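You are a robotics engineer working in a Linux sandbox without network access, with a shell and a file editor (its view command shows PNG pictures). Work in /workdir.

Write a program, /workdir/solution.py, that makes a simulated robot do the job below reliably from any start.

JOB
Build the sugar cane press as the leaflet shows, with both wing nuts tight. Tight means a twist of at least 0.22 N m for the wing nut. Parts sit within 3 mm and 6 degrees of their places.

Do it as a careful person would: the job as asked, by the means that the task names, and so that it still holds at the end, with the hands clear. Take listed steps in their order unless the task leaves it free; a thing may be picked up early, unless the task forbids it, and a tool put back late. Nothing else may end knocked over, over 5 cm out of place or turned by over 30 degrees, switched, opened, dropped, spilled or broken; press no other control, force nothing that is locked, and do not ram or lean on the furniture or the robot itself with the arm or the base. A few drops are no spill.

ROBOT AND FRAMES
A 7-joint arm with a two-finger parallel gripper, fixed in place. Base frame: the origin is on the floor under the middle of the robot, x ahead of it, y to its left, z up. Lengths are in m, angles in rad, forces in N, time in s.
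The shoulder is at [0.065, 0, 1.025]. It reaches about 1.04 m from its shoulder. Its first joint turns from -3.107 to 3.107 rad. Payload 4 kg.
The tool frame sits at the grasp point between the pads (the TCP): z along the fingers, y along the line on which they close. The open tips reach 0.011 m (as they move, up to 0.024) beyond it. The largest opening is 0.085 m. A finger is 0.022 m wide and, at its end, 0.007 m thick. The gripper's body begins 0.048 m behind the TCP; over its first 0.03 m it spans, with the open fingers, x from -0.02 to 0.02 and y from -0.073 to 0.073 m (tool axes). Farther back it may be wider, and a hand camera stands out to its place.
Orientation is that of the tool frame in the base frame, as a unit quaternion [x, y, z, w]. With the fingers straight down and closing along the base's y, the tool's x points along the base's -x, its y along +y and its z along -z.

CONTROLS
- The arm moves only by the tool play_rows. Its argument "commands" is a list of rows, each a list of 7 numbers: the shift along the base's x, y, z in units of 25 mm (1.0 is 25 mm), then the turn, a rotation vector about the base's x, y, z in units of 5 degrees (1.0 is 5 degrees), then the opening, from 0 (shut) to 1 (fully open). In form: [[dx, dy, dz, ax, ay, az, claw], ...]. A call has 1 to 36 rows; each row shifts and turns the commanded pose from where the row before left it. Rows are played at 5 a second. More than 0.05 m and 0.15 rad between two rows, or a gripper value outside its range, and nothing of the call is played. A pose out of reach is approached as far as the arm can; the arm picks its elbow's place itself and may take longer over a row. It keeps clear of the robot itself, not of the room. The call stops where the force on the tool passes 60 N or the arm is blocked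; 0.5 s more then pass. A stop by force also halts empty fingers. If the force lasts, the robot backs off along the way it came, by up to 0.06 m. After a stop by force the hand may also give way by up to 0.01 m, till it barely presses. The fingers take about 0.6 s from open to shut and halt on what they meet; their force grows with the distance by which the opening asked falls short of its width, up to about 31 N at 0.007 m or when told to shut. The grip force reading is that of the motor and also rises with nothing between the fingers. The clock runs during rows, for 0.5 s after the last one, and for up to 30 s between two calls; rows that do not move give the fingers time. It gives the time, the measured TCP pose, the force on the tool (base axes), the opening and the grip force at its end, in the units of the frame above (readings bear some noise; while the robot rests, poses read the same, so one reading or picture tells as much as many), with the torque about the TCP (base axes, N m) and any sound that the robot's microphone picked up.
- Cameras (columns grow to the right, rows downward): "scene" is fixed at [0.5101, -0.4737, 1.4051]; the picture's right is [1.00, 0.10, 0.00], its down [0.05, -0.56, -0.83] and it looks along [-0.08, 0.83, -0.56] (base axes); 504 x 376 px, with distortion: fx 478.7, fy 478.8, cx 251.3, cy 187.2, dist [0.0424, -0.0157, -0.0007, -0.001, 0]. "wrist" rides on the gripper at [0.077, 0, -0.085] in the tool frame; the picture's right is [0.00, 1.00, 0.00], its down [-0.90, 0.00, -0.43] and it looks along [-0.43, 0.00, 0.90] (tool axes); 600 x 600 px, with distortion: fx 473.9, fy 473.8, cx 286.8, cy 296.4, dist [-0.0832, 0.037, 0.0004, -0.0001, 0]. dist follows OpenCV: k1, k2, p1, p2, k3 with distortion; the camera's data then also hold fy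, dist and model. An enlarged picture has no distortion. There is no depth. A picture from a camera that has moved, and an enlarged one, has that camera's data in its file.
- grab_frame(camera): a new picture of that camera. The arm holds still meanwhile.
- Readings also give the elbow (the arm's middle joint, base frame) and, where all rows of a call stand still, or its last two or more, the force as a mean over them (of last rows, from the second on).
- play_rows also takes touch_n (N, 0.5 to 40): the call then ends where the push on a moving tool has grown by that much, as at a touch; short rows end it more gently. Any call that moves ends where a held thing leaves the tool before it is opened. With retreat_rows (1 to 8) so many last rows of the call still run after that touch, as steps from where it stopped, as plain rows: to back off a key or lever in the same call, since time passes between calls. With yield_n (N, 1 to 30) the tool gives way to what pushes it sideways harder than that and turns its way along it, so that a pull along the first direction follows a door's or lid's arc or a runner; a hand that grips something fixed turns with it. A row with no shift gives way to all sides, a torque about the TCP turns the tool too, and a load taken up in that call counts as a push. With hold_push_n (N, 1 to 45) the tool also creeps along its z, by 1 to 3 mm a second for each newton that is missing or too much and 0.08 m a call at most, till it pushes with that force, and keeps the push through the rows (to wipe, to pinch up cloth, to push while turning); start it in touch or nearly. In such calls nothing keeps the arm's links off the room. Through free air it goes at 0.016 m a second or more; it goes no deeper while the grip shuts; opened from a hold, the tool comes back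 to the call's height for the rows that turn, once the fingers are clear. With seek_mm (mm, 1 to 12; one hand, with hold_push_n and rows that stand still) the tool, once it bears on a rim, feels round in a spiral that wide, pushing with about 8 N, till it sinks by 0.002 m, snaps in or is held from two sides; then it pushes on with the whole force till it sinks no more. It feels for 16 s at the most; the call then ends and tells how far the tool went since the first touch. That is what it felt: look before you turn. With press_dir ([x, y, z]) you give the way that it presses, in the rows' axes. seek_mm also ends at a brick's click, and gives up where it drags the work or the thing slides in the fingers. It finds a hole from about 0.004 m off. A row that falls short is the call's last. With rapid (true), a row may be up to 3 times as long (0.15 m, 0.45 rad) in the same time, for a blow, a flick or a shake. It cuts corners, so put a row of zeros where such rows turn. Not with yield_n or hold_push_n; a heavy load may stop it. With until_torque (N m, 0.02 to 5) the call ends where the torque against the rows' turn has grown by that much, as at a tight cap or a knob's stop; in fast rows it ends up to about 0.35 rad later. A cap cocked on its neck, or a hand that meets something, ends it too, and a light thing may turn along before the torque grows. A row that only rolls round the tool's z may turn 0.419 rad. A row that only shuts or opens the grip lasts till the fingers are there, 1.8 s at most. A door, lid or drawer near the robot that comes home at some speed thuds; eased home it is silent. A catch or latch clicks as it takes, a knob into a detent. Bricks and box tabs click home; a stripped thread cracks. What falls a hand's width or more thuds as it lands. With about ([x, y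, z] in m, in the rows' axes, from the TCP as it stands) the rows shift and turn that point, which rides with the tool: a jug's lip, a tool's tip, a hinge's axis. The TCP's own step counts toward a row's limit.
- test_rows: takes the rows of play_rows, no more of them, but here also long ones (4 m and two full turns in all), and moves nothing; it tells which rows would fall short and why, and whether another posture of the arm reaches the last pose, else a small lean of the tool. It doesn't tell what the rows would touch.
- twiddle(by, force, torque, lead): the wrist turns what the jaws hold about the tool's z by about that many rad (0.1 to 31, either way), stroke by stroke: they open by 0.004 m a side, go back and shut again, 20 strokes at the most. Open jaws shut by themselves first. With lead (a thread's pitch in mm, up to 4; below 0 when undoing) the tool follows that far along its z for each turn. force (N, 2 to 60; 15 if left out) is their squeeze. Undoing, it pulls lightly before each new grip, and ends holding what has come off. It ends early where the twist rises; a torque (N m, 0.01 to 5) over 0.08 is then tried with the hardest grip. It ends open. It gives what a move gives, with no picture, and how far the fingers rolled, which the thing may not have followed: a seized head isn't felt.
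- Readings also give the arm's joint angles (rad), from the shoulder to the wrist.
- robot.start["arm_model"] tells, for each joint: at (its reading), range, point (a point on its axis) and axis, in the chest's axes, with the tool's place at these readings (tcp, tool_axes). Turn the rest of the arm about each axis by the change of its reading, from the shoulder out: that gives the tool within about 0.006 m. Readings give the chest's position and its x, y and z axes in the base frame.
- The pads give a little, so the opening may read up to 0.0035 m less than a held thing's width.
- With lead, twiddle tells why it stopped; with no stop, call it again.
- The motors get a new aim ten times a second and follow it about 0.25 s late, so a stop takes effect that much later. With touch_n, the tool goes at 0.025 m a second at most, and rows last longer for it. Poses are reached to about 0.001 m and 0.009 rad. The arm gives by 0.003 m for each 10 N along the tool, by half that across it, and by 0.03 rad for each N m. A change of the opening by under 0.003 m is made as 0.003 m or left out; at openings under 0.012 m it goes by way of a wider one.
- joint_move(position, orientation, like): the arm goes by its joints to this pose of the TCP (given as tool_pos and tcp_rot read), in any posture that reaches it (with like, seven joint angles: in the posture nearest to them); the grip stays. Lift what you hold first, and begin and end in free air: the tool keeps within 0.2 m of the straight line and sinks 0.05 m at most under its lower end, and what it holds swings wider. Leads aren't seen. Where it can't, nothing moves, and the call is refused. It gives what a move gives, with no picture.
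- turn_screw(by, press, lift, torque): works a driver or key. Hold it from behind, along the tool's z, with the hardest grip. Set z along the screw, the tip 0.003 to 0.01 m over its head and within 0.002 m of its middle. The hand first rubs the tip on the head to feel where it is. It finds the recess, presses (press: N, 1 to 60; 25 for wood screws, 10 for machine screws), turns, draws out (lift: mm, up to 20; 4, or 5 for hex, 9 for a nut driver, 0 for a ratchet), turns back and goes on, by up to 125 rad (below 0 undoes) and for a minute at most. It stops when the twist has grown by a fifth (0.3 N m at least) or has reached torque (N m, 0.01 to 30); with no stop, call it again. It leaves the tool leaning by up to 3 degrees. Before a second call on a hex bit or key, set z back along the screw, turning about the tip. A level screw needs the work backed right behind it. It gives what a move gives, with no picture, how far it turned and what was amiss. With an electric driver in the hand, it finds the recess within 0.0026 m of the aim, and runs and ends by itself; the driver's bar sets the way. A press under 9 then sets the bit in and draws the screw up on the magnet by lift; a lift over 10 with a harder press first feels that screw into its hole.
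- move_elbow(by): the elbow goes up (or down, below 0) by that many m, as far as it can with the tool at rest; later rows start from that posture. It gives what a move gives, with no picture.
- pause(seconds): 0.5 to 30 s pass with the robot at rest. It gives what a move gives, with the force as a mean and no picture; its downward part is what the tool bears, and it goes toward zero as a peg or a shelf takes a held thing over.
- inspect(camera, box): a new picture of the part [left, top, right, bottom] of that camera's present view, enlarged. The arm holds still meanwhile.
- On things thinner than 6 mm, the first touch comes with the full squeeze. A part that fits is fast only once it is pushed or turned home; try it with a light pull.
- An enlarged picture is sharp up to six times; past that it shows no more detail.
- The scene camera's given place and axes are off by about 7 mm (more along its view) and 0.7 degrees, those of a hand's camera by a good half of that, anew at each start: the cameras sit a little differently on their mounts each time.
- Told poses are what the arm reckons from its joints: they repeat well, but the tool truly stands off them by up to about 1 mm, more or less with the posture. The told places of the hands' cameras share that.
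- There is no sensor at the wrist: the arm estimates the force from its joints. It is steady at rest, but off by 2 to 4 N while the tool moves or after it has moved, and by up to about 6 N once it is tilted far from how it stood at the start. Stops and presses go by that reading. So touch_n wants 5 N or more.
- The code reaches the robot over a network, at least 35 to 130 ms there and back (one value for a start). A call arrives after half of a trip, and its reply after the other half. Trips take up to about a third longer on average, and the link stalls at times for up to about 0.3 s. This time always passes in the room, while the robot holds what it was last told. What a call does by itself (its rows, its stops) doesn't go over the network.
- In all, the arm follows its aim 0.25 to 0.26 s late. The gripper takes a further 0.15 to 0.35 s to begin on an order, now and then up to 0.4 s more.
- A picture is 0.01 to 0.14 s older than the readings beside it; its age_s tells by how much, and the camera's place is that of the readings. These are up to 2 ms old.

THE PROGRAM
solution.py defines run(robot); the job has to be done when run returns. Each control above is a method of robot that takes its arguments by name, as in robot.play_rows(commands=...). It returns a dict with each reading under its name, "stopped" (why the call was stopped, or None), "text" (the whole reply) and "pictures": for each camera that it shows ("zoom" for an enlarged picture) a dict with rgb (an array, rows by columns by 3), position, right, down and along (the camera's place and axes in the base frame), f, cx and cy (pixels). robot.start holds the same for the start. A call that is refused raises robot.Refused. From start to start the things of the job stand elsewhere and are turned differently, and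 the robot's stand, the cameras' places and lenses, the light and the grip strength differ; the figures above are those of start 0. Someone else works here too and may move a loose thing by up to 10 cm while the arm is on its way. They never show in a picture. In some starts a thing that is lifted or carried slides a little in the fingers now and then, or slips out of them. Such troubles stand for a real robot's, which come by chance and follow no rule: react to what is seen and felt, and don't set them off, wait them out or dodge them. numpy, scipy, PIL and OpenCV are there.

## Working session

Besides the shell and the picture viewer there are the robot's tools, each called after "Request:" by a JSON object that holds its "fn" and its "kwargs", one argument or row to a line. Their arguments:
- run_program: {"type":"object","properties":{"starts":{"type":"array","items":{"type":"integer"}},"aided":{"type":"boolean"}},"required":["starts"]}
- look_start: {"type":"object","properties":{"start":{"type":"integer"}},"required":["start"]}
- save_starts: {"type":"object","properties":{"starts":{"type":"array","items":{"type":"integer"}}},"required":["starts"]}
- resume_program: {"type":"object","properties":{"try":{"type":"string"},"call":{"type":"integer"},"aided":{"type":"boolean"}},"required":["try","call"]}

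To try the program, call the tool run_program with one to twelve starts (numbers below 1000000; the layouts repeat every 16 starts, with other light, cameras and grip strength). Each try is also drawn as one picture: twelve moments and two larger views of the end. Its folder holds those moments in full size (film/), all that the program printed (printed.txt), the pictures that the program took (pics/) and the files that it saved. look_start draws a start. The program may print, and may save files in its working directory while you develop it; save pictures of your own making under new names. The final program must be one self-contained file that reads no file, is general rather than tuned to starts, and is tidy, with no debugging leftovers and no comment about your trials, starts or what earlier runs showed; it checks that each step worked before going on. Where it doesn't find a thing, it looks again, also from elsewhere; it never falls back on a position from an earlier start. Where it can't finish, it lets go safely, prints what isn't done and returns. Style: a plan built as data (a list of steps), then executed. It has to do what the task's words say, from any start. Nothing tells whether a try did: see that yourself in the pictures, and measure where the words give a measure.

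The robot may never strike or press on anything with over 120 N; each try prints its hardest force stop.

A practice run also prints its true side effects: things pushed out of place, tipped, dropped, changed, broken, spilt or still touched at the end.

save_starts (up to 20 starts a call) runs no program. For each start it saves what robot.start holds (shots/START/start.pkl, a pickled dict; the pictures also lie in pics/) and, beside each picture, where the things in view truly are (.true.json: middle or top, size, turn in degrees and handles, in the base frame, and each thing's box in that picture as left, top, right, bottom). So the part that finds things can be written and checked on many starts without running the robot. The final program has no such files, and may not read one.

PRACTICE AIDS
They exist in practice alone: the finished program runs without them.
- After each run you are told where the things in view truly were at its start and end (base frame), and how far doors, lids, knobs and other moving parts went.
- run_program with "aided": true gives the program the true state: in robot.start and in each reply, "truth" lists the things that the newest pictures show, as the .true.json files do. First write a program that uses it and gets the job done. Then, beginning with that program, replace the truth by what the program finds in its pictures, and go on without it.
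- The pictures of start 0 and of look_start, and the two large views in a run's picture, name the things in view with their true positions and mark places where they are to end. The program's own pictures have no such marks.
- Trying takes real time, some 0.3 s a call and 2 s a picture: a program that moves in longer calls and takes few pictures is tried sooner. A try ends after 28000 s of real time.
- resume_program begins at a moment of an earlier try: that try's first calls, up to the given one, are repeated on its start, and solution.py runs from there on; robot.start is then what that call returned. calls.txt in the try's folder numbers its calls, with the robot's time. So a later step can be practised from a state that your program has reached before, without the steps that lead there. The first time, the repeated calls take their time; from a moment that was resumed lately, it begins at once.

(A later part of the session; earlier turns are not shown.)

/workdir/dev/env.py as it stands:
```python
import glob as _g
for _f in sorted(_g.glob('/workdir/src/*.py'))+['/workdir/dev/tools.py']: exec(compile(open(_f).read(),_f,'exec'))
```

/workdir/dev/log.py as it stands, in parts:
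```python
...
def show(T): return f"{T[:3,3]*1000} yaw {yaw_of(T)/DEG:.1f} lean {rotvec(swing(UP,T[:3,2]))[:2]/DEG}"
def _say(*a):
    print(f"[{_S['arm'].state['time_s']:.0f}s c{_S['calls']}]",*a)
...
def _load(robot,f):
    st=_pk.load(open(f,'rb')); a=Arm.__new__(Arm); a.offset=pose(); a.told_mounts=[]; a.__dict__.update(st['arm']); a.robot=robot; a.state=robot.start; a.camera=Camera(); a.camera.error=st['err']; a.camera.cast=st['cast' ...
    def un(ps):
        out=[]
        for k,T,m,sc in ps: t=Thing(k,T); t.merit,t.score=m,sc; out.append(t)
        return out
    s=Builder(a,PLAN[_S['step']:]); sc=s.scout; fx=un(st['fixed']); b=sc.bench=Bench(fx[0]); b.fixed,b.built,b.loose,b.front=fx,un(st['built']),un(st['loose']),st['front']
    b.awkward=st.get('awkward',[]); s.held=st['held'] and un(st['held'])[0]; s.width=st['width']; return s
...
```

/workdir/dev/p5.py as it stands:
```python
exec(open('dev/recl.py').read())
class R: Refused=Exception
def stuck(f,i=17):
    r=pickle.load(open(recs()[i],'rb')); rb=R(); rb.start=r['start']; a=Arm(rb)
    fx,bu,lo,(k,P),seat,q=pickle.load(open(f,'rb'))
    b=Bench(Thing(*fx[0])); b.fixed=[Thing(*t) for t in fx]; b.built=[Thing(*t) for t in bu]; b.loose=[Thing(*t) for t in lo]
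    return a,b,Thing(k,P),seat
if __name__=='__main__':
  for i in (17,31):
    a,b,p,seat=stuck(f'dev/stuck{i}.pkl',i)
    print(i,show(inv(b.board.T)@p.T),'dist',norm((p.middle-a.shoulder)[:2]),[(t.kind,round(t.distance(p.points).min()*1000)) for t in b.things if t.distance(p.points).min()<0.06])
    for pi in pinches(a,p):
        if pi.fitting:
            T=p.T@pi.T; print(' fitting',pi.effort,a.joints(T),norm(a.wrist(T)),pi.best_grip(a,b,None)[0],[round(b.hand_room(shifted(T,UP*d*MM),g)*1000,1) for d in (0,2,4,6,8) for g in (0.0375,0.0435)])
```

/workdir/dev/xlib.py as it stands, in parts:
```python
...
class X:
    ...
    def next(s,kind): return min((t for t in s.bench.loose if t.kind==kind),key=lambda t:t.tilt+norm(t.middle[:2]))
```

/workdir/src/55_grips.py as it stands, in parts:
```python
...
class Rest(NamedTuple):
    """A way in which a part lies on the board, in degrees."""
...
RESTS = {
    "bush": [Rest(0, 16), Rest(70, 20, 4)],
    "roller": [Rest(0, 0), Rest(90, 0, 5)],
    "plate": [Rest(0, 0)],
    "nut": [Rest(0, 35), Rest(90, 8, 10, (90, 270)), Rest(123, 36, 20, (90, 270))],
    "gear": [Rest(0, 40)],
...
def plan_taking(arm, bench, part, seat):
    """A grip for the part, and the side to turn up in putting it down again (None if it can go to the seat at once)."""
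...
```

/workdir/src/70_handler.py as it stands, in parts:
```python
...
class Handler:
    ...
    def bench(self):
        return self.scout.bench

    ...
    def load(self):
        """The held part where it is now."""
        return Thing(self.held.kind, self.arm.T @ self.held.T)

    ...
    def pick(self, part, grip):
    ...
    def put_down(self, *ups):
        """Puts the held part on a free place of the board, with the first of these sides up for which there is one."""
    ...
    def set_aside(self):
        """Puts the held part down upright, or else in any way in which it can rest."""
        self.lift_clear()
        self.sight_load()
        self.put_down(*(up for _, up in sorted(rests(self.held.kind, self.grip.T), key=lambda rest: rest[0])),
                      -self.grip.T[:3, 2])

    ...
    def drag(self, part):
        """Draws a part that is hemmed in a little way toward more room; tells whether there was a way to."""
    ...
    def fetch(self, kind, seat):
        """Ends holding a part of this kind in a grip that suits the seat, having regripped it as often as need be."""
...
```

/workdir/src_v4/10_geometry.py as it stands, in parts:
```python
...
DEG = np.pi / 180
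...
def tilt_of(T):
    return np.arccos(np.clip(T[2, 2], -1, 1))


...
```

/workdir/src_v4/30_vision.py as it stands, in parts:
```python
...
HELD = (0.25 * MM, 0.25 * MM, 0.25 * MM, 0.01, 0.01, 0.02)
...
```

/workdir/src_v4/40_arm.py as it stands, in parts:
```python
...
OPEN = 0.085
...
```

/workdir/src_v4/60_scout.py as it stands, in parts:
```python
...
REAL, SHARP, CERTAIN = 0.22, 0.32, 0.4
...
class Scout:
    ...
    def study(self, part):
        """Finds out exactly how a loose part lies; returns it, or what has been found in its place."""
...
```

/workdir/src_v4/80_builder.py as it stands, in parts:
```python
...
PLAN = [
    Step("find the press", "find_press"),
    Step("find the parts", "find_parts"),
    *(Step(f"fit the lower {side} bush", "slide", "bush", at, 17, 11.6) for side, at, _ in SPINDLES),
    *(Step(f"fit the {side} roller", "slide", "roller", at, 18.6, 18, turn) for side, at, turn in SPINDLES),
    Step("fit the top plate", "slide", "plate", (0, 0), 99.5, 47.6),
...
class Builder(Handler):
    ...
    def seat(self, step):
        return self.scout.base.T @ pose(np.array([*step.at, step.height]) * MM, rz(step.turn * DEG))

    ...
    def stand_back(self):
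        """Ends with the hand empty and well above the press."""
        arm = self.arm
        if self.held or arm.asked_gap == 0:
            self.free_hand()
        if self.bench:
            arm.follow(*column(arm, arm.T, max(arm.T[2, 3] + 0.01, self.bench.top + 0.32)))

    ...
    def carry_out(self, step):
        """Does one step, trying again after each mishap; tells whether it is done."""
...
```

```bash
cd /workdir && cat src/80_builder.py; cat dev/log.py; cat dev/t7.py; cat dev/build.py
```

```text
# ---------------------------------------------------------------- building
class Step(NamedTuple):
    """One thing to do; lengths in mm and turns in degrees, in the base's frame."""
    name: str
    action: str
    kind: str = ""
    at: tuple = (0, 0)
    height: float = 0.0
    entry: float = 0.0  # how far above its seat the part first meets the press
    turn: float = 0.0
    guide: str = ""     # the kind of the part that it goes onto, if it is aimed at that


SPINDLES = (("back", KING, 0), ("left", LEFT, 11.25), ("right", RIGHT, 11.25))
POSTS = tuple(zip(("left", "right"), STUDS))
PLAN = [
    Step("find the press", "find_press"),
    Step("find the parts", "find_parts"),
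    *(Step(f"fit the lower {side} bush", "slide", "bush", at, 17, 11.6) for side, at, _ in SPINDLES),
    *(Step(f"fit the {side} roller", "slide", "roller", at, 18.6, 18, turn) for side, at, turn in SPINDLES),
    Step("fit the top plate", "slide", "plate", (0, 0), 99.5, 47.6),
    *(Step(f"fit the upper {side} bush", "slide", "bush", at, 99.9, 46.7, guide="roller") for side, at, _ in SPINDLES),
    *(Step(f"put on the {side} wing nut", "slide", "nut", at, 118.2, 7.5) for side, at in POSTS),
    *(Step(f"tighten the {side} wing nut", "tighten", "nut", at, 111.5) for side, at in POSTS),
    *(Step(f"fit the {side} gear", "key", "gear", at, 119.5, 27.1, turn, "roller") for side, at, turn in SPINDLES),
    Step("fit the turning bar", "key", "bar", KING, 131.5, 15, guide="gear"),
]
ATTEMPTS = 8
HOME = 4.5 * MM
PITCH = 1.25 * MM
WINGS, HUB = SITES["nut"][:2]
ROUND_WINGS = 47 * MM
# A nut counts as tight once its twist has grown by one of these (N m) and it is seen to have turned this far past binding.
FIRM_TWISTS, FIRM_TURN = (0.6, 0.7), 15 * DEG
ANY_TURN = {"nut": range(0, 180, 15), "roller": (0, 30, 60)}


def alike(seat, T, folds):
    """Of the seat's alike turns, the one nearest to pose T."""
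    turn = yaw_of(inv(seat) @ T)
    return seat @ pose(R=rz(turn - wrap(turn, 2 * np.pi / folds) if folds else turn))


class Builder(Handler):
    """Works through a plan, fitting parts to the press."""

    def __init__(self, arm, plan):
        super().__init__(arm, Scout(arm))
        self.todo = list(plan)

    def find_press(self, step):
        self.scout.get_bearings()

    def find_parts(self, step):
        self.scout.survey([later.kind for later in self.todo if later.action in ("slide", "key")])

    def seat(self, step):
        return self.scout.base.T @ pose(np.array([*step.at, step.height]) * MM, rz(step.turn * DEG))

    def built(self, kind, at):
        place = apply(self.scout.base.T, np.array([*at, 0]) * MM)
        return min((t for t in self.bench.built if t.kind == kind), key=lambda t: norm((t.middle - place)[:2]))

    def sight_base(self):
        """Sees where the press stands, past the held part; looks again from higher up if it has been moved."""
        arm, scout = self.arm, self.scout
        if not scout.track_base(arm.look(scout.base.middle, 0.1), [self.load] if self.held else []):
            self.move(*column(arm, arm.T, arm.T[2, 3] + 0.15))
            scout.refind_base(arm.look(), [self.load] if self.held else [])
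            raise Trouble("the press is not where it was seen")

    def sight_built(self, thing, height, radius):
        view = self.arm.look(apply(thing.T, UP * height), radius)
        return fit(thing, [view], (2, 1, 0.5), [self.load] + self.bench.around(thing), RESTING)

    def hover(self, step, rise):
        """Holds the part that far over its seat and looks at both; returns the seat."""
        S = seating(self.arm, self.bench, step.kind, shifted(self.seat(step), UP * 1.5 * MM), self.grip)
        if S is None:
            raise Trouble(f"the {step.kind} sits badly in the fingers")
        T = shifted(S @ self.grip.T, UP * rise)
        self.travel(self.arm.within_reach(shifted(T, T[:3, 1] * 0.025 * (step.kind == "bar"))))
        self.sight_load()
        self.sight_base()
        return alike(self.seat(step), S, self.held.shape.folds)

    def aim(self, step):
        """Brings the part over its seat; returns the pose to lower it to."""
        low = step.entry * MM + 0.055
        high = max(t.points[:, 2].max() for t in self.bench.built) + 0.03 - self.seat(step)[2, 3]
        if high > low + 0.02:
            self.hover(step, high)
        S = self.hover(step, low)
        if step.guide:
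            guide = self.built(step.guide, step.at)
            self.sight_built(guide, guide.shape.high[2] - 0.012, 0.03)
            S[:2, 3] = guide.T[:2, 3]
            if step.action == "key":
                S = turned(S, rz(wrap(yaw_of(guide.T) - yaw_of(S), np.pi / 2)), S[:3, 3])
        return S

    def height_over(self, S):
        return self.load.T[2, 3] - S[2, 3]

    def lower(self, S, rise):
        """Lowers the part gently to that far above pose S, or till it bears on something."""
        self.move(self.tool_at(S, rise), step=0.002, touch_n=9)

    def feel_in(self, S, depth):
        """Lowers the part to that far above pose S, feeling round wherever it bears on a rim; tells whether it got there."""
        for _ in range(4):
            self.lower(S, depth or -3 * MM)
            height = self.height_over(S)
            if height < depth + HOME:
                return True
            self.arm.seek()
            self.check_hold()
            if self.height_over(S) > height - 1.5 * MM:
                return False
            S[:2, 3] = self.load.T[:2, 3]
            if self.height_over(S) < depth + HOME:
                return True
        return False

    def enter(self, step, depth):
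        """Gets the part in, to that far above its seat, aiming anew if need be; returns the seat as felt."""
        for twist in (0, 4, -4) if step.action == "key" else (0, 0):
            S = self.aim(step) @ pose(R=rz(twist * DEG))
            self.move(self.tool_at(S, step.entry * MM + 0.010), step=0.025)
            if self.feel_in(S, depth):
                return S
            self.lift_clear()
        raise Trouble(f"the {step.kind} does not go in")

    def mesh(self, step, S, engaged):
        """Turns a gear or the bar on its square to where it belongs, and lowers it."""
        self.move(self.tool_at(S, engaged), step=0.004)
        S = turned(S, rz(wrap(yaw_of(self.seat(step)) - yaw_of(S), np.pi / 2)), S[:3, 3])
        for twist in np.array([0, 2, -2, 4, -4, 7, -7, 10, -10]) * DEG if step.kind == "gear" else (0, 0):
            tried = turned(S, rz(twist), S[:3, 3])
            self.move(self.tool_at(tried, engaged), step=0.004, turn=0.05)
            self.lower(tried, -3 * MM)
            if self.height_over(S) < HOME:
                return
        raise Trouble(f"the {step.kind} does not go down")

    def seen_in_place(self, step, turn):
        """The step's part, turned by about that much, if a look shows it in its place; else None."""
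        seat = self.seat(step)
        parts = [Thing(step.kind, pose(seat[:3, 3], rz(turn + more * DEG))) for more in ANY_TURN.get(step.kind, (0,))]
        view, others = self.picture(parts[0]), [t for t in self.bench.around(parts[0]) if t in self.bench.built]
        part = max((fit(t, [view], (3, 1.5, 0.8), others, SEATED) for t in parts), key=lambda t: t.score)
        askew = abs(yaw_of(inv(alike(seat, part.T, 2)) @ part.T)) * (step.kind == "bar")
        in_place = norm((part.T - seat)[:3, 3]) < 3 * MM and askew < 4.5 * DEG
        return part if in_place and part.score * filling(view, part, others)[0] > 1.3 * REAL else None

    def let_go(self, step):
        """Lets go of the part and counts it as built if it is seen in its place."""
        turn = yaw_of(self.load.T)
        self.release()
        part = self.seen_in_place(step, turn)
        if part is None:
            raise Trouble(f"the {step.kind} is not seen in its place")
        self.bench.built.append(part)

    def slide(self, step):
        self.fetch(step.kind, self.seat(step))
        self.enter(step, 0)
        self.let_go(step)

    def key(self, step):
        self.fetch(step.kind, self.seat(step))
        engaged = (step.entry - 11) * MM
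        self.mesh(step, self.enter(step, engaged), engaged)
        self.let_go(step)

    def sight_nut(self, nut):
        """Sees how high a nut stands on its stud, and which way its wings point."""
        view, others = self.picture(nut), self.bench.around(nut)
        options = [Thing("nut", nut.T @ pose(UP * rise * MM, rz(turn * DEG))) for rise in (0, 3) for turn in ANY_TURN["nut"]]
        seen = max((fit(t, [view], (2, 1), others, ON_STUD) for t in options), key=lambda t: t.score)
        if seen.score < 1.5 * REAL:
            raise Trouble("the nut is not seen on its stud")
        nut.T = pose(seen.T[:3, 3], rz(yaw_of(seen.T)))

    def astride(self, nut, site):
        """The tool's pose at that site of a nut that leaves the last joint the most room for turning it."""
        middle, across = apply(nut.T, np.array(site.middle) * MM), yaw_of(nut.T) + np.arctan2(site.span[1], site.span[0])
        at = middle + UP * (fingertip(norm(site.span) * MM) - site.depth * MM)
        poses = [self.arm.leaning(tool_pose(at, across + side * np.pi / 2), middle, 0.0) for side in (1, -1)]
        return min(poses, key=lambda T: abs(self.arm.joints(T)[6] - 0.8))

    def pinch_nut(self, nut, site, opening):
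        """Rolls the open fingers back round a nut and shuts them on that site of it."""
        arm, T = self.arm, self.astride(nut, site)
        back = arm.joints(arm.T)[6] - arm.joints(T)[6]
        arm.roll(back + wrap(yaw_of(inv(arm.T) @ T) - back), 0.4)
        self.move(T, step=0.005)
        arm.grip(opening)
        if abs(arm.gap - norm(site.span) * MM) > 3 * MM:
            raise Trouble("the nut is not between the fingers")

    def spin(self, nut):
        """Turns a nut by the tips of its wings, half a turn at most; tells whether it bound."""
        arm = self.arm
        self.pinch_nut(nut, WINGS, WINGS.span[0] * MM - 8 * MM)
        before, gap, turn = arm.T, arm.gap, np.clip(arm.q[6] + 2.0, 1.0, np.pi)
        bound = bool(arm.roll(turn, 0.3, until_torque=0.4)) or arm.gap < gap - 0.8 * MM
        turn = wrap(yaw_of(inv(before) @ arm.T) - turn / 2) + turn / 2
        arm.grip(ROUND_WINGS)
        nut.T = nut.T @ pose(-UP * PITCH * turn / (2 * np.pi), rz(-turn))
        return bound

    def firm_up(self, nut):
        """Pinches a nut's hub, so that the fingers' edges drive its wings; tells whether the twist rose till it was tight."""
        arm, start = self.arm, yaw_of(nut.T)
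        for twist in FIRM_TWISTS:
            self.pinch_nut(nut, HUB, 0)
            arm.roll(0.3, 0.1)
            resisted = arm.roll(1.0, 0.04, until_torque=twist)
            arm.grip(ROUND_WINGS)
            self.sight_nut(nut)
            if not resisted or wrap(start - yaw_of(nut.T), np.pi) > FIRM_TURN:
                break
        return bool(resisted)

    def tighten(self, step):
        """Spins a nut down till it binds and is seen on its seat, and firms it up."""
        arm, nut, seat_height = self.arm, self.built("nut", step.at), self.seat(step)[2, 3]
        arm.asked_gap = ROUND_WINGS
        self.travel(arm.within_reach(shifted(self.astride(nut, WINGS), UP * 0.035)))
        self.sight_base()
        self.sight_nut(nut)
        self.move(self.astride(nut, WINGS), step=0.003, touch_n=8)
        for _ in range(30):
            bound = self.spin(nut)
            nut.T[2, 3] = max(nut.T[2, 3], seat_height)
            if bound:
                self.sight_nut(nut)
                if nut.T[2, 3] < seat_height + 1.5 * MM and self.firm_up(nut):
                    return self.draw_off()
        raise Trouble("the nut does not come tight")

    def free_hand(self):
        """Puts down what the hand holds, opens it and draws it off."""
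        if self.held:
            self.set_aside()
        else:
            self.arm.grip(max(self.arm.gap + 8 * MM, self.width + 2 * PLAYS[-1]))
            self.draw_off()

    def stand_back(self):
        """Ends with the hand empty and well above the press."""
        arm = self.arm
        if self.held or arm.asked_gap == 0:
            self.free_hand()
        if self.bench:
            arm.follow(*column(arm, arm.T, max(arm.T[2, 3] + 0.01, self.bench.top + 0.32)))

    def recover(self, step):
        """Frees the hand and looks at everything anew; tells whether the step's part has come to its place after all."""
        if not step.kind:
            self.stand_back()
            return False
        arm, scout, place = self.arm, self.scout, self.arm.T[:3, 3] * [1, 1, 0] + UP * self.bench.top
        self.free_hand()
        arm.asked_gap = OPEN
        if step.action == "tighten":
            return False
        part = Thing(step.kind, self.seat(step))
        scout.close_in(part)
        scout.watch_base(arm.look())
        part = self.seen_in_place(step, yaw_of((self.built(step.guide, step.at) if step.guide else part).T))
        if part is not None:
            self.bench.built.append(part)
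            self.bench.loose = [t for t in self.bench.loose if t.kind != part.kind or norm(t.middle - part.middle) > 0.015]
            return True
        scout.look_down_at(place)
        self.find_parts(step)
        return False

    def carry_out(self, step):
        """Does one step, trying again after each mishap; tells whether it is done."""
        for attempt in range(ATTEMPTS):
            try:
                if not (attempt and self.recover(step)):
                    getattr(self, step.action)(step)
                return True
            except Exception as mishap:
                print(f"To {step.name}: {mishap}.")
        return False

    def work(self):
        """Does the steps in their order, as far as it gets, and stands back."""
        while self.todo and self.carry_out(self.todo[0]):
            self.todo.pop(0)
        for _ in range(3):
            try:
                return self.stand_back()
            except Exception as mishap:
                print(f"To stand back: {mishap}.")


def run(robot):
    builder = Builder(Arm(robot), PLAN)
    builder.work()
    print("Not done: " + "; ".join(step.name for step in builder.todo) + "." if builder.todo else "The press is built.")
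import pickle as _pk, time as _tm, traceback as _tb
np.set_printoptions(precision=1,suppress=True,linewidth=200)
_S=dict(n=0,calls=0,pics=0,arm=None,t0=_tm.time(),views=[])
def show(T): return f"{T[:3,3]*1000} yaw {yaw_of(T)/DEG:.1f} lean {rotvec(swing(UP,T[:3,2]))[:2]/DEG}"
def _say(*a):
    print(f"[{_S['arm'].state['time_s']:.0f}s c{_S['calls']}]",*a)
def _draw(view,things,others=()):
    im=view.rgb.copy()
    for th in things:
        p,t=view.edges_of(th,[o for o in list(things)+list(others) if o is not th])
        for u in view.project(apply(th.T,p)): cv2.circle(im,tuple(np.round(u*16).astype(int)),14,(0,255,255) if th.kind in('base','plate','bar') else (255,0,255),-1,cv2.LINE_AA,4)
    return im
def _snap(view,things,tag,others=()):
    cv2.imwrite(f"v{_S['calls']:04d}_{tag}.jpg",_draw(view,things,others)[...,::-1],[cv2.IMWRITE_JPEG_QUALITY,80])
def _wrap(owner,name):
    def deco(f):
        old=owner[name] if isinstance(owner,dict) else getattr(owner,name)
        new=lambda *a,**k:f(old,*a,**k)
        if isinstance(owner,dict): owner[name]=new
        else: setattr(owner,name,new)
    return deco
@_wrap(Arm,'__init__')
def _(old,s,robot): old(s,robot); _S['arm']=s
@_wrap(Arm,'ask')
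def _(old,s,control,**k):
    _S['calls']+=1; return old(s,control,**k)
@_wrap(Handler,'check_hold')
def _(old,s):
    try: old(s)
    except Trouble: _say(f'   LOST gap {s.arm.gap*1000:.1f} for {s.width*1000:.1f}'); raise
@_wrap(Scout,'go')
def _(old,s,*a):
    r=old(s,*a); r or _say('   NOT ARRIVED',(s.arm.T-a[0])[:3,3]*1000,s.arm.q); return r
@_wrap(Scout,'refind_base')
def _(old,s,view,*a):
    T=s.base.T; old(s,view,*a); _say('   REFIND base',show(inv(T)@s.base.T)); _snap(view,[s.base],'refind')
@_wrap(Trouble,'__init__')
def _(old,s,*a): old(s,*a); _say('   trouble:',*a)
for _n in('find_press','find_parts','slide','key','tighten','stand_back'):
    @_wrap(Builder,_n)
    def _(old,s,*a):
        try: return old(s,*a)
        except Trouble: raise
        except Exception: print('BUG',_tb.format_exc()[-1500:]); raise
@_wrap(Arm,'call')
def _(old,s,control,**k):
    r=old(s,control,**k); st=s.state
    snd=[l[:160] for l in st['text'].splitlines() if any(w in l.lower() for w in('sound','heard','leant','out of reach','thud'))]
    if (r and not 'touch_n' in k) or snd or control not in('play_rows','joint_move'): _say('   call',control,'stop:',(r or '')[:90],'F',np.array(st['ft_force']),'gap',round(st['finger_gap']*1000,1),f'q3 {s.q[2]:.2f}',snd or '')
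    return r
@_wrap(Arm,'look')
def _(old,s,*a):
    _S['pics']+=1; v=_S['view']=old(s,*a); _S['prev']=_S.get('last'); _S['last']=v
    _S['views'].append((_S['calls'],v.f,v.centre,v.told,s.T,s.gap)); return v
def _rel(s,T): return show(inv(s.bench.board.T)@T)
@_wrap(Scout,'get_bearings')
def _(old,s):
    old(s); c=s.arm.camera; _say('bearings base',show(s.base.T),'cam',c.error[:3,3]*1000,rotvec(c.error)/DEG*10,'front',round(s.bench.front,3),'leaflet',[_rel(s,t.T) for t in s.bench.fixed[2:]])
@_wrap(Scout,'scan')
def _(old,s,*a):
    before=list(s.bench.loose); v=old(s,*a); f=lambda t:f"{t.kind}{np.round(apply(inv(s.bench.board.T),t.middle)*1000).astype(int).tolist()}t{tilt_of(t.T)/DEG:.0f}m{t.merit:.2f}"
    ch=['-'+f(t) for t in before if t not in s.bench.loose]+['+'+f(t) for t in s.bench.loose if t not in before]
    if ch: _say('  scan',' '.join(ch)); _snap(v,s.bench.loose,'scan',s.bench.built)
    return v
@_wrap(Scout,'survey')
def _(old,s,*a): old(s,*a); _say('survey',dict(Counter(t.kind for t in s.bench.loose)))
@_wrap(Scout,'study')
def _(old,s,part):
    m=part.middle; p=old(s,part); _say(f'  study {p.kind} score {p.score:.2f} moved {norm(p.middle-m)*1000:.1f} tilt {tilt_of(p.T)/DEG:.0f}',_rel(s,p.T)); _snap(_S['last'],[p],'study',s.bench.around(p)); return p
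@_wrap(globals(),'plan_taking')
def _(old,arm,bench,part,seat):
    t=_tm.time(); r=old(arm,bench,part,seat)
    if r: g,up=r; _say(f"  plan w{g.width*1000:.1f} play {g.play*1000:.1f} lean {180-tilt_of(part.T@g.T)/DEG:.0f} up {up if up is None else round(between(up,UP)/DEG)} {_tm.time()-t:.1f}s")
    else: _pk.dump(([(t.kind,t.T) for t in bench.fixed],[(t.kind,t.T) for t in bench.built],[(t.kind,t.T) for t in bench.loose if t is not part],(part.kind,part.T),seat,arm.q),open(f"stuck{_S['calls']}.pkl",'wb'))
    return r
@_wrap(globals(),'fit')
def _(old,thing,views,reaches,others=(),sure=FREE,slips=()):
    T0,m=thing.T,thing.middle; r=old(thing,views,reaches,others,sure,slips); who=sys._getframe(2).f_code.co_name
    if who=='sight_load': _S['opts'].append(thing)
    if who in('reach_round','track_base','sight_built') or who=='watch_base' and thing.score<0.42:
        _say(f"   {who} {thing.kind} {thing.score:.2f} shift {(thing.middle-m)*1000} turn {rotvec(thing.T@inv(T0))/DEG}"); _snap(views[-1],[thing],who,others)
    return r
import sys
@_wrap(Handler,'sight_load')
def _(old,s):
    T0,m=s.held.T,s.held.middle; _S['opts']=[]
    try: return old(s)
    finally:
        if s.held: lk=[likeness(_S['last'],t) for t in _S['opts']]; _say(f"   load {lk[0]:.2f}/{max(lk[1:]):.2f} gap {s.arm.gap*1000:.1f} shift {(s.held.middle-m)*1000} turn {rotvec(s.held.T@inv(T0))/DEG}"); _snap(_S['last'],[s.load],'load')
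@_wrap(Handler,'move')
def _(old,s,*poses,**k):
    r=old(s,*poses,**k)
    if 'touch_n' in k: _say(f"   guarded{k['touch_n']} {'TOUCH' if r else 'free'} left {(s.arm.T[:3,3]-poses[-1][:3,3])*1000} F {np.array(s.arm.state['ft_force'])}")
    elif norm(s.arm.T[:3,3]-poses[-1][:3,3])>0.002 and not r: _say('   SHORT',(s.arm.T[:3,3]-poses[-1][:3,3])*1000,s.arm.q)
    return r
@_wrap(Handler,'put_down')
def _(old,s,*up):
    p=old(s,*up); _say('  put',_rel(s,p.T)); return p
def _save(s,name):
    pack=lambda ts:[(t.kind,t.T,getattr(t,'merit',1),t.score) for t in ts]; a=s.arm; b=s.bench
    _pk.dump(dict(arm={k:v for k,v in a.__dict__.items() if k not in('robot','state','camera')},err=a.camera.error,cast=a.camera.cast,fixed=pack(b.fixed),built=pack(b.built),loose=pack(b.loose),front=b.front,awkward=b.awkward,held=s.held and pack([s.held]),width=s.width,calls=_S['calls'],step=_S.get('step')),open(name+'.pkl','wb'))
def _load(robot,f):
    st=_pk.load(open(f,'rb')); a=Arm.__new__(Arm); a.offset=pose(); a.told_mounts=[]; a.__dict__.update(st['arm']); a.robot=robot; a.state=robot.start; a.camera=Camera(); a.camera.error=st['err']; a.camera.cast=st['cast']; _S['arm']=a; _S['calls']=st['calls']; _S['step']=st['step']+2*('awkward' not in st)
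    def un(ps):
        out=[]
        for k,T,m,sc in ps: t=Thing(k,T); t.merit,t.score=m,sc; out.append(t)
        return out
    s=Builder(a,PLAN[_S['step']:]); sc=s.scout; fx=un(st['fixed']); b=sc.bench=Bench(fx[0]); b.fixed,b.built,b.loose,b.front=fx,un(st['built']),un(st['loose']),st['front']
    b.awkward=st.get('awkward',[]); s.held=st['held'] and un(st['held'])[0]; s.width=st['width']; return s
@_wrap(Builder,'carry_out')
def _(old,s,step):
    _say('==',step.name); _S['step']=PLAN.index(step); s.bench and _save(s,f"ck{_S['calls']}"); return old(s,step)
@_wrap(Builder,'recover')
def _(old,s,*a):
    _say('!! recover'); s.bench and _save(s,f"rc{_S['calls']}")
    try: return old(s,*a)
    except Trouble: raise
    except Exception: print('BUG',_tb.format_exc()[-1500:]); raise
@_wrap(globals(),'filling')
def _(old,view,thing,others,*a):
    r=old(view,thing,others,*a)
    if sys._getframe(2).f_code.co_name=='seen_in_place': _say(f"   placed {thing.kind} {thing.score:.2f} fill {r[0]:.2f} shown {r[1]:.2f}"); _snap(view,[thing],'placed',others)
    return r
@_wrap(Builder,'seen_in_place')
def _(old,s,step,turn):
    r=old(s,step,turn); _say('   in place:',r and show(inv(s.seat(step))@r.T)); r or _snap(_S['last'],[],'notplaced'); return r
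@_wrap(Builder,'sight_nut')
def _(old,s,nut):
    T=nut.T
    try: old(s,nut)
    finally: _say('   nut',show(inv(T)@nut.T),f"height {(nut.T[2,3]-s.scout.base.T[2,3])*1000-111.5:.1f} YAW {wrap(yaw_of(inv(s.scout.base.T)@nut.T),np.pi)/DEG:.0f}"); _snap(_S['last'],[nut],'nut')
@_wrap(Arm,'roll')
def _(old,s,angle,step,**k):
    g=s.gap; r=old(s,angle,step,**k); st=s.state
    if step<0.39: _say(f"   roll {angle:.2f} gap {g*1000:.1f}>{s.gap*1000:.1f} F {np.array(st['ft_force'])} M {np.round(st['ft_torque'],2).tolist()} q7 {s.q[6]:.2f} q3 {s.q[2]:.2f} gf {st['grip_force']}")
    return r
@_wrap(Arm,'seek')
def _(old,s):
    p=s.T[:3,3]; old(s); _say('   SEEK',(s.T[:3,3]-p)*1000)
def _resume(path,recover=False,steps=99):
    def run(robot):
        try:
            b=_load(robot,path); b.todo=b.todo[:steps]
            if recover and b.recover(b.todo[0]): b.todo.pop(0)
            b.work(); print('LEFT',[s.name for s in b.todo])
        except Exception: print(_tb.format_exc()[-1500:])
    return run
@_wrap(globals(),'run')
def _(old,robot):
    try: old(robot)
    except Exception: print(_tb.format_exc()[-1500:])
    finally:
        _pk.dump(_S['views'],open('views.pkl','wb')); _say('END pics',_S['pics'],f"real {_tm.time()-_S['t0']:.0f}s")
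@_wrap(globals(),'plan_dragging')
def _(old,arm,bench,part):
    r=old(arm,bench,part); _say('  DRAG plan',r and (round(r[0].width*1000),r[1]@bench.board.T[:3,:3]*1000)); return r
@_wrap(Handler,'make_room')
def _(old,s,part):
    r=old(s,part); _say('  MAKE ROOM',r); return r
def _topple(b,part):
    old=RESTS['nut']; RESTS['nut']=[old[1]]
    try: g,up=plan_taking(b.arm,b.bench,part,None); b.pick(part,g)
    finally: RESTS['nut']=old
    return b.put_down(up)
def _look(b,P,tag):
    v=b.arm.look(P.middle,0.024); th=fit(Thing('nut',P.T),[v],(3,2,1),sure=FREE); _say('     ',tag,f'{th.score:.2f} tilt {tilt_of(th.T)/DEG:.0f} low {(th.points[:,2].min()-b.bench.top)*1000:.1f} gap {b.arm.gap*1000:.1f} tool',b.arm.T[:3,3]*1000,'F',np.array(b.arm.state['ft_force'])); _snap(v,[],'rel_'+tag); return th
def _release(s):
    arm=s.arm
    if not(s.held.kind=='nut' and way_from_under(arm.T).any()): return _old_release(s)
    P=s.load; s.held=None; pts,need=hand_points(12); _say('      hand low',(apply(arm.T,pts)[:,2].min()-s.bench.top)*1000,'nut low',(P.points[:,2].min()-s.bench.top)*1000, 'tip',apply(inv(P.T)@arm.T,UP*fingertip(0.012))*1000)
    P=_look(s,P,'a')
    s.move(shifted(arm.T,-UP*1.0*MM)); arm.grip(s.width+0.8*MM); P=_look(s,P,'b')
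    arm.grip(s.width+4*MM); P=_look(s,P,'c'); T=arm.T; w=way_from_under(T)+UP*2.5*MM
    s.move(shifted(T,w),step=0.002)
    s.draw_off()
_old_release=Handler.release; Handler.release=_release
def run(robot):
    b=_load(robot,'/workdir/runs/047_start49/ck519.pkl'); part=max((t for t in b.bench.loose if t.kind=='nut' and t.merit>=CERTAIN),key=lambda t:tilt_of(t.T)); n=0
    for _ in range(4):
      try:
        while n<10:
            b.arm.asked_gap=OPEN; part=b.scout.study(part); t=tilt_of(part.T)/DEG
            if t<60: part=_topple(b,part); continue
            g,up=plan_taking(b.arm,b.bench,part,None); b.pick(part,g); part=b.put_down(up); n+=t<100
            if n%2: b.bench.awkward.append(part.middle)
        b.scout.study(part); return
      except Trouble: b.recover(b.todo[0]); part=b.choose('nut')
import sys,glob
# usage: build.py [extra files...]  -> solution.py ; 'upto=NN' limits the sources
args=sys.argv[1:]; upto=99
if args and args[0].startswith('upto='): upto=int(args.pop(0)[5:])
src=[f for f in sorted(glob.glob('/workdir/src/*.py')) if int(f.split('/')[-1][:2])<=upto]
txt=''.join(open(f).read() for f in src).rstrip()+'\n'
for f in args: txt+='\n\n'+open(f).read()
open('/workdir/solution.py','w').write(txt); compile(txt,'solution.py','exec'); print(len(txt.splitlines()),'lines')
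```

```bash
cd /workdir && cp -r src src_v5 && python3 dev/build.py && grep "==" runs/047_start49/printed.txt | tr '\n' ' ' && ls runs/047_start49/*.pkl | tr '\n' ' '
```

```text
2106 lines
[0s c0] == find the press [39s c24] == find the parts [98s c82] == fit the lower back bush [134s c111] == fit the lower left bush [169s c144] == fit the lower right bush [205s c180] == fit the back roller [236s c207] == fit the left roller [320s c266] == fit the right roller [398s c333] == fit the top plate [445s c381] == fit the upper back bush [515s c434] == fit the upper left bush [556s c465] == fit the upper right bush [631s c519] == put on the left wing nut [668s c548] == put on the right wing nut [821s c665] == tighten the left wing nut [978s c744] == tighten the right wing nut [1133s c823] == fit the back gear [1172s c857] == fit the left gear [1208s c894] == fit the right gear [1247s c928] == fit the turning bar runs/047_start49/ck111.pkl runs/047_start49/ck144.pkl runs/047_start49/ck180.pkl runs/047_start49/ck207.pkl runs/047_start49/ck24.pkl runs/047_start49/ck266.pkl runs/047_start49/ck333.pkl runs/047_start49/ck381.pkl runs/047_start49/ck434.pkl runs/047_start49/ck465.pkl runs/047_start49/ck519.pkl runs/047_start49/ck548.pkl runs/047_start49/ck665.pkl runs/047_start49/ck744.pkl runs/047_start49/ck82.pkl runs/047_start49/ck823.pkl runs/047_start49/ck857.pkl runs/047_start49/ck894.pkl runs/047_start49/ck928.pkl runs/047_start49/views.pkl 
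```

```bash
cd /workdir && cat > dev/t9.py <<'EOF'
def _lay(b,part,rest):
    old=RESTS[part.kind]; RESTS[part.kind]=[rest]
    try:
        plan=plan_taking(b.arm,b.bench,part,None); b.pick(part,plan[0])
    finally: RESTS[part.kind]=old
    return b.put_down(plan[1])
def run(robot):
  try:
    b=_load(robot,'/workdir/runs/047_start49/ck519.pkl'); part=max((t for t in b.bench.loose if t.kind=='nut' and t.merit>=CERTAIN),key=lambda t:tilt_of(t.T))
    for _ in range(5):
        b.arm.asked_gap=OPEN; part=b.scout.study(part); t=tilt_of(part.T)/DEG; _say('STAGE tilt',t)
        if t>160: break
        part=_lay(b,part,RESTS['nut'][1] if t<60 else Rest(180,8,0,(90,270)))
    b.choose=lambda kind,old=b.choose:min((t for t in b.bench.loose if t.kind==kind),key=lambda t:-tilt_of(t.T),default=None)
    b.carry_out(b.todo.pop(0))
    # drag test on a gear, a nut and the bar
    for kind in ('nut','gear','bar'):
        try:
            part=next(t for t in b.bench.loose if t.kind==kind and t.merit>=CERTAIN); b.arm.asked_gap=OPEN; part=b.scout.study(part); _say('DRAG',kind,b.drag(part)); b.arm.asked_gap=OPEN; b.scout.study(part)
        except Trouble: pass
    # bar on its side
    part=next(t for t in b.bench.loose if t.kind=='bar'); b.arm.asked_gap=OPEN; part=b.scout.study(part)
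    part=_lay(b,part,Rest(90,0,0,(90,270))); b.arm.asked_gap=OPEN
    b.fetch('bar',b.seat(PLAN[-1])); _say('BAR HELD',show(b.load.T)); b.set_aside(); b.stand_back()
  except Exception: print(_tb.format_exc()[-1500:])
EOF
python3 dev/build.py dev/log.py dev/t9.py
```

```text
2294 lines
```

Request:
{"fn": "resume_program", "kwargs": {
  "try": "047_start49",
  "call": 519
}}

```text
start 49: the program ran to its end; ended at 644 s after 15 calls; force stops 0; side effects: none; picture: runs/058_start49/film.png
truly, at the start (base frame, m): red press base middle [0.435, 0.463, 0.817], turned -45.0 degrees; brass bush middle [0.38, 0.638, 0.762], turned 31.0 degrees; brass bush middle [0.025, 0.569, 0.753], turned 81.0 degrees; fluted roller middle [0.168, 0.486, 0.816], turned 37.0 degrees; iron gear middle [0.484, 0.261, 0.758], turned -67.0 degrees; brass bush middle [0.054, 0.666, 0.762], turned -4.0 degrees; brass bush middle [0.185, 0.665, 0.762], turned 50.0 degrees; fluted roller middle [0.301, 0.458, 0.773], turned -132.0 degrees; iron gear middle [0.559, 0.529, 0.758], turned -22.0 degrees; brass bush middle [0.26, 0.776, 0.762], turned -76.0 degrees; brass bush middle [0.262, 0.673, 0.762], turned 160.0 degrees; fluted roller middle [0.203, 0.732, 0.816], turned 173.0 degrees; iron gear middle [0.657, 0.244, 0.758], turned 56.0 degrees; red top plate middle [0.682, 0.329, 0.766], turned -45.0 degrees; turning bar middle [0.329, 0.357, 0.787], turned -45.0 degrees; wing nut middle [0.605, 0.081, 0.76], turned -92.0 degrees
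truly, at the end (base frame, m): red press base middle [0.435, 0.463, 0.817], turned -45.0 degrees; brass bush middle [0.454, 0.438, 0.866], turned -57.0 degrees; fluted roller middle [0.453, 0.482, 0.84], turned 44.0 degrees; iron gear middle [0.484, 0.261, 0.758], turned -67.0 degrees; brass bush middle [0.409, 0.481, 0.866], turned -47.0 degrees; fluted roller middle [0.453, 0.438, 0.84], turned -124.0 degrees; iron gear middle [0.559, 0.529, 0.758], turned -22.0 degrees; brass bush middle [0.453, 0.482, 0.866], turned -109.0 degrees; fluted roller middle [0.409, 0.481, 0.84], turned 148.0 degrees; iron gear middle [0.657, 0.244, 0.758], turned 56.0 degrees; red top plate middle [0.442, 0.471, 0.862], turned -45.0 degrees; turning bar middle [0.329, 0.357, 0.787], turned -45.0 degrees; wing nut middle [0.605, 0.081, 0.76], turned -92.0 degrees; wing nut middle [0.501, 0.091, 0.751], turned 102.0 degrees
[643s c534]   study nut score 0.55 moved 0.5 tilt 89 [ 398.7 -107.4    8.4] yaw -65.4 lean [ 61.1 -65.2]
[643s c534] STAGE tilt 89.35935347789902
Traceback (most recent call last):
  File "solution.py", line 2282, in run
    part=_lay(b,part,RESTS['nut'][1] if t<60 else Rest(180,8,0,(90,270)))
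  File "solution.py", line 2273, in _lay
    plan=plan_taking(b.arm,b.bench,part,None); b.pick(part,plan[0])
                                                           ~~~~^^^
TypeError: 'NoneType' object is not subscriptable
```

```bash
cd /workdir && export OMP_NUM_THREADS=1 OPENBLAS_NUM_THREADS=1 && cat dev/p6.py && ls runs/058_start49/ && sed -n 1,60p dev/p7.py
```

```text
exec(open('dev/p5.py').read().split("if __name__")[0])
for f in sys.argv[1:]:
    a,b,p,seat=stuck(f); B=inv(b.board.T)
    print(f,show(B@p.T),[(t.kind,np.round(apply(B,t.middle)*1000).astype(int).tolist(),round(t.distance(p.points).min()*1000)) for t in b.things if t.distance(p.points).min()<0.05])
    b.loose=[t for t in b.loose if norm(t.middle-p.middle)>0.015]+[p]
    t0=time.time(); r=plan_taking(a,b,p,seat); print(r and (r[0].width,r[0].play,r[1]),time.time()-t0)
calls.txt
film
film.png
pics
printed.txt
solution.py
stuck534.pkl
v0534_study.jpg
# planner coverage: python3 dev/p7.py N case...
exec(open('dev/env.py').read())
from multiprocessing import Pool
import re
cv2.setNumThreads(1)
class R: Refused=Exception
CASES={'nut0':('nut',0,0),'nut90':('nut',90,21),'nut123':('nut',123,0),'nut180':('nut',180,0),'bush0':('bush',0,0),'bush68':('bush',68,0),'bush180':('bush',180,0),
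 'roller90':('roller',90,0),'gear0':('gear',0,0),'gear90':('gear',90,11.25),'plate0':('plate',0,0),'bar90':('bar',90,0),'bar0':('bar',0,0)}
CK=[]
for f in sorted(glob.glob('runs/047_start*/ck*.pkl')):
    if '60' in f.split('/')[1]: continue
    st=pickle.load(open(f,'rb')); CK.append((PLAN[st['step']],f))
def world(f):
    st=pickle.load(open(f,'rb')); a=Arm.__new__(Arm); a.offset=pose(); a.__dict__.update(st['arm']); a.state=pickle.load(open('shots/0/start.pkl','rb')); a.camera=Camera()
    un=lambda ps:[Thing(k,T) for k,T,m,s in ps if m>=0.3]
    fx=un(st['fixed']); b=Bench(fx[0]); b.fixed,b.built,b.loose,b.front=fx,un(st['built']),un(st['loose']),st['front']
    return a,b,PLAN[st['step']]
def lay(b,k,at,Rm):
    p=Thing(k,pose(at,Rm)); p.T=shifted(p.T,at-p.middle); pts=p.points
    on=b.board.distance(pts*[1,1,0]+UP*b.board.middle[2])<0
    p.T=shifted(p.T,UP*(b.top-(pts[:,2]+0.012*~on).min())); return p,on.all() or not on.any()
def test(job):
    case,seed=job; k,tilt,spin=CASES[case]; rng=np.random.default_rng(seed)
    fs=[f for s,f in CK if s.kind==k and s.action!='tighten']; f=fs[rng.integers(len(fs))]; a,b,step=world(f)
    own=[t for t in b.loose if t.kind==k]
    src=own[rng.integers(len(own))] if own else b.built[0]
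    if own: b.loose.remove(src)
    seat=b.built[0].T@pose(np.array([*step.at,step.height])*MM,rz(step.turn*DEG))
    for _ in range(500):
        s=rng.uniform(0,1)**2; at=src.middle*(1-s)+s*seat[:3,3]+rng.normal(0,0.04,3)
        p,ok=lay(b,k,at,rz(rng.uniform(0,7))@rx(tilt*DEG)@rz(spin*DEG*rng.choice([1,-1])))
        if ok and apply(inv(b.board.T),p.points)[:,1].min()>-b.front and all(t.distance(p.points).min()>0.5*MM and p.distance(t.points).min()>0.5*MM for t in b.things if t is not b.board): break
    else: return case,None,''
    b.loose.append(p); out=f"{case} {seed} at {np.round(apply(inv(b.board.T),p.middle)*1000).astype(int).tolist()} r{norm((p.middle-a.shoulder)[:2]):.2f} near "+str([(t.kind,round(t.distance(p.points).min()*1000)) for t in b.things if t is not p and t is not b.board and t.distance(p.points).min()<0.03])
    for n in range(6):
        t0=time.time(); pl=plan_taking(a,b,p,seat); dt=time.time()-t0
        if pl is None:
            t0=time.time(); d=plan_dragging(a,b,p); dt=time.time()-t0
            if d is None: return case,False,out+f' [t{tilt_of(p.T)/DEG:.0f} STUCK {dt:.0f}s]'
            out+=f' (drag w{d[0].width/MM:.0f} {np.round(d[1]@b.board.T[:3,:3]*1000)[:2]} {dt:.0f}s)'; b.awkward.append(p.middle); p.T=shifted(p.T,d[1]); continue
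        g,up=pl
        if up is None: return case,True,out+' ok'
        with b.without(p): P=resting(a,b,k,g,up,free_spots(a,b,p.middle))
        t=tilt_of(P)/DEG; out+=f' <w{g.width/MM:.0f} l{180-tilt_of(p.T@g.T)/DEG:.0f}>{180-tilt_of(P@g.T)/DEG:.0f} t{t:.0f} {dt:.0f}s>'
        head=rz(np.arctan2(P[1,2],P[0,2])+np.pi/2); mid=apply(P,p.shape.middle)
        Rm=rz(yaw_of(P)) if t<45 else head@rx((68 if k=='bush' else 123 if k=='nut' and t>105 else 90)*DEG)@rz(21*DEG*(k=='nut' and t<=105))
        p.T=lay(b,k,mid,Rm)[0].T
    return case,False,out+' LOOP'
if __name__=='__main__':
    N=int(sys.argv[1]); verbose='-v' in sys.argv; cases=[c for c in sys.argv[2:] if c in CASES] or list(CASES)
    with Pool(2) as pool:
        for c in cases:
            r=pool.map(test,[(c,s) for s in range(N)],1); print('==',c,Counter(x[1] for x in r),flush=True)
            for x in [x for x in r if x[1] is False or verbose or "drag" in x[2]][:12]: print('   ',x[2],flush=True)
```

```bash
cd /workdir && python3 - <<'EOF'
s=open('dev/t9.py').read()
s=s.replace("""def _lay(b,part,rest):
    old=RESTS[part.kind]; RESTS[part.kind]=[rest]
    try:
        plan=plan_taking(b.arm,b.bench,part,None); b.pick(part,plan[0])
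    finally: RESTS[part.kind]=old
""","""def _lay(b,part,*rs):
    old=RESTS[part.kind]
    try:
        for rest in rs:
            RESTS[part.kind]=[rest]; plan=plan_taking(b.arm,b.bench,part,None)
            if plan: break
        b.pick(part,plan[0])
    finally: RESTS[part.kind]=old
""")
s=s.replace("part=_lay(b,part,RESTS['nut'][1] if t<60 else Rest(180,8,0,(90,270)))","part=_lay(b,part,*([RESTS['nut'][1]] if t<60 else [Rest(180,0),Rest(180,14),Rest(150,0,0,(90,270)),Rest(123,0,0,(90,270)),Rest(90,8,0,(90,270))]))")
open('dev/t9.py','w').write(s)
EOF
python3 dev/build.py dev/log.py dev/t9.py
```

```text
2297 lines
```

Request:
{"fn": "resume_program", "kwargs": {
  "try": "047_start49",
  "call": 519
}}

```text
start 49: the program ran to its end; ended at 753 s after 89 calls; force stops 0; side effects: tebu nut0 is still touched; picture: runs/059_start49/film.png
truly, at the start (base frame, m): red press base middle [0.435, 0.463, 0.817], turned -45.0 degrees; brass bush middle [0.38, 0.638, 0.762], turned 31.0 degrees; brass bush middle [0.025, 0.569, 0.753], turned 81.0 degrees; fluted roller middle [0.168, 0.486, 0.816], turned 37.0 degrees; iron gear middle [0.484, 0.261, 0.758], turned -67.0 degrees; brass bush middle [0.054, 0.666, 0.762], turned -4.0 degrees; brass bush middle [0.185, 0.665, 0.762], turned 50.0 degrees; fluted roller middle [0.301, 0.458, 0.773], turned -132.0 degrees; iron gear middle [0.559, 0.529, 0.758], turned -22.0 degrees; brass bush middle [0.26, 0.776, 0.762], turned -76.0 degrees; brass bush middle [0.262, 0.673, 0.762], turned 160.0 degrees; fluted roller middle [0.203, 0.732, 0.816], turned 173.0 degrees; iron gear middle [0.657, 0.244, 0.758], turned 56.0 degrees; red top plate middle [0.682, 0.329, 0.766], turned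 -45.0 degrees; turning bar middle [0.329, 0.357, 0.787], turned -45.0 degrees; wing nut middle [0.605, 0.081, 0.76], turned -92.0 degrees
truly, at the end (base frame, m): red press base middle [0.435, 0.463, 0.817], turned -45.0 degrees; brass bush middle [0.454, 0.438, 0.866], turned -57.0 degrees; fluted roller middle [0.453, 0.482, 0.84], turned 44.0 degrees; iron gear middle [0.484, 0.261, 0.758], turned -67.0 degrees; brass bush middle [0.409, 0.481, 0.866], turned -47.0 degrees; fluted roller middle [0.453, 0.438, 0.84], turned -124.0 degrees; iron gear middle [0.559, 0.529, 0.758], turned -22.0 degrees; brass bush middle [0.453, 0.482, 0.866], turned -109.0 degrees; fluted roller middle [0.409, 0.481, 0.84], turned 148.0 degrees; red top plate middle [0.442, 0.471, 0.862], turned -45.0 degrees; turning bar middle [0.329, 0.357, 0.787], turned -45.0 degrees; wing nut middle [0.622, 0.108, 0.77], turned -11.0 degrees; wing nut middle [0.501, 0.091, 0.751], turned 102.0 degrees; bar rest middle [0.332, 0.36, 0.762], turned -45.0 degrees; green work board middle [0.41, 0.438, 0.756], turned -45.0 degrees
0.   0.5] F [-1.5  1.  -0.5]
[662s c543]    load 0.45/0.46 gap 20.0 shift [0.  0.2 0.1] turn [1.1 0.9 0.6]
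[669s c547]    call pause stop:  F [-1.1  1.  -1.7] gap 20.0 q3 -1.11 
[669s c548]    load 0.48/0.49 gap 20.0 shift [-0.1 -0.   0.2] turn [ 0.1  0.1 -0.1]
[673s c550]    guarded6 free left [-0.1 -0.1  3.6] F [-2.2  0.3 -1.6]
[676s c553]   put [385.1 -86.7  19.5] yaw 64.9 lean [ 63.5 135.9]
[682s c564]   scan -nut[390, -89, 10]t150m1.00 +nut[383, -84, 9]t90m0.50
[689s c568]   study nut score 0.55 moved 8.6 tilt 90 [373.7 -79.    8.4] yaw 45.6 lean [37.8 81.2]
[689s c568] STAGE tilt 89.5481931087665
[689s c568]   plan w20.7 play 3.0 lean 54 up 166 3.4s
[706s c574]    reach_round nut 0.50 shift [-0.   0.7 -0. ] turn [-0.2  0.8 -0.2]
[709s c576]    guarded8 free left [ 0.5 -0.8 -0.2] F [0.1 2.  2.8]
[712s c578]    guarded6 free left [0.6 0.1 2. ] F [-0.2  1.3  4. ]
[716s c583]    load 0.44/0.46 gap 19.5 shift [0.  0.2 0.6] turn [-0.6 -1.4  0.1]
[721s c586]    load 0.44/0.45 gap 19.5 shift [-0.2  0.1  0.3] turn [-0.1  0.1 -0.4]
[726s c589]    guarded6 free left [-0.7 -1.5  3. ] F [-2.8  1.   0.8]
[730s c592]   put [387.9 -87.4  22.2] yaw 64.9 lean [ 99.1 133.2]
[732s c596]   scan -nut[390, -89, 12]t166m1.00 +nut[383, -82, 8]t91m0.49
[736s c600]   study nut score 0.55 moved 10.7 tilt 91 [375.6 -73.7   8.7] yaw 41.1 lean [68.3 60.7]
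[736s c600] STAGE tilt 91.38034490538003
[736s c600]   plan w37.5 play 6.0 lean 14 up 150 2.0s
[744s c602]    reach_round nut 0.54 shift [-0.4 -0.4 -0. ] turn [-0.7 -0.4  0.8]
[747s c604]    guarded8 free left [ 0.5 -0.6  0.3] F [ 0.2 -0.6  2. ]
[750s c606]    guarded6 free left [0.1 0.3 1.6] F [-1.2 -1.1  4.6]
[753s c608]    trouble: the nut is not in the fingers
[753s c608]    LOST gap 15.7 for 37.5
Traceback (most recent call last):
  File "solution.py", line 2285, in run
    part=_lay(b,part,*([RESTS['nut'][1]] if t<60 else [Rest(180,0),Rest(180,14),Rest(150,0,0,(90,270)),Rest(123,0,0,(90,270)),Rest(90,8,0,(90,270))]))
  File "solution.py", line 2276, in _lay
    b.pick(part,plan[0])
    ~~~~~~^^^^^^^^^^^^^^
  File "solution.py", line 1687, in pick
    self.check_hold()
    ~~~~~~~~~~~~~~~^^
  File "solution.py", line 2126, in <lambda>
    new=lambda *a,**k:f(old,*a,**k)
                      ~^^^^^^^^^^^^
  File "solution.py", line 2137, in _
    try: old(s)
         ~~~^^^
  File "solution.py", line 1606, in check_hold
    raise Trouble(f"the {kind} is not in the fingers")
<run_path>.Trouble: the nut is not in the fingers
```

```bash
cd /workdir && python3 - <<'EOF'
s=open('dev/t9.py').read()
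a=s.index("    for _ in range(5):"); b=s.index("    # drag test")
s=s[:a]+s[b:]
open('dev/t9.py','w').write(s)
EOF
python3 dev/build.py dev/log.py dev/t9.py
```

```text
2291 lines
```

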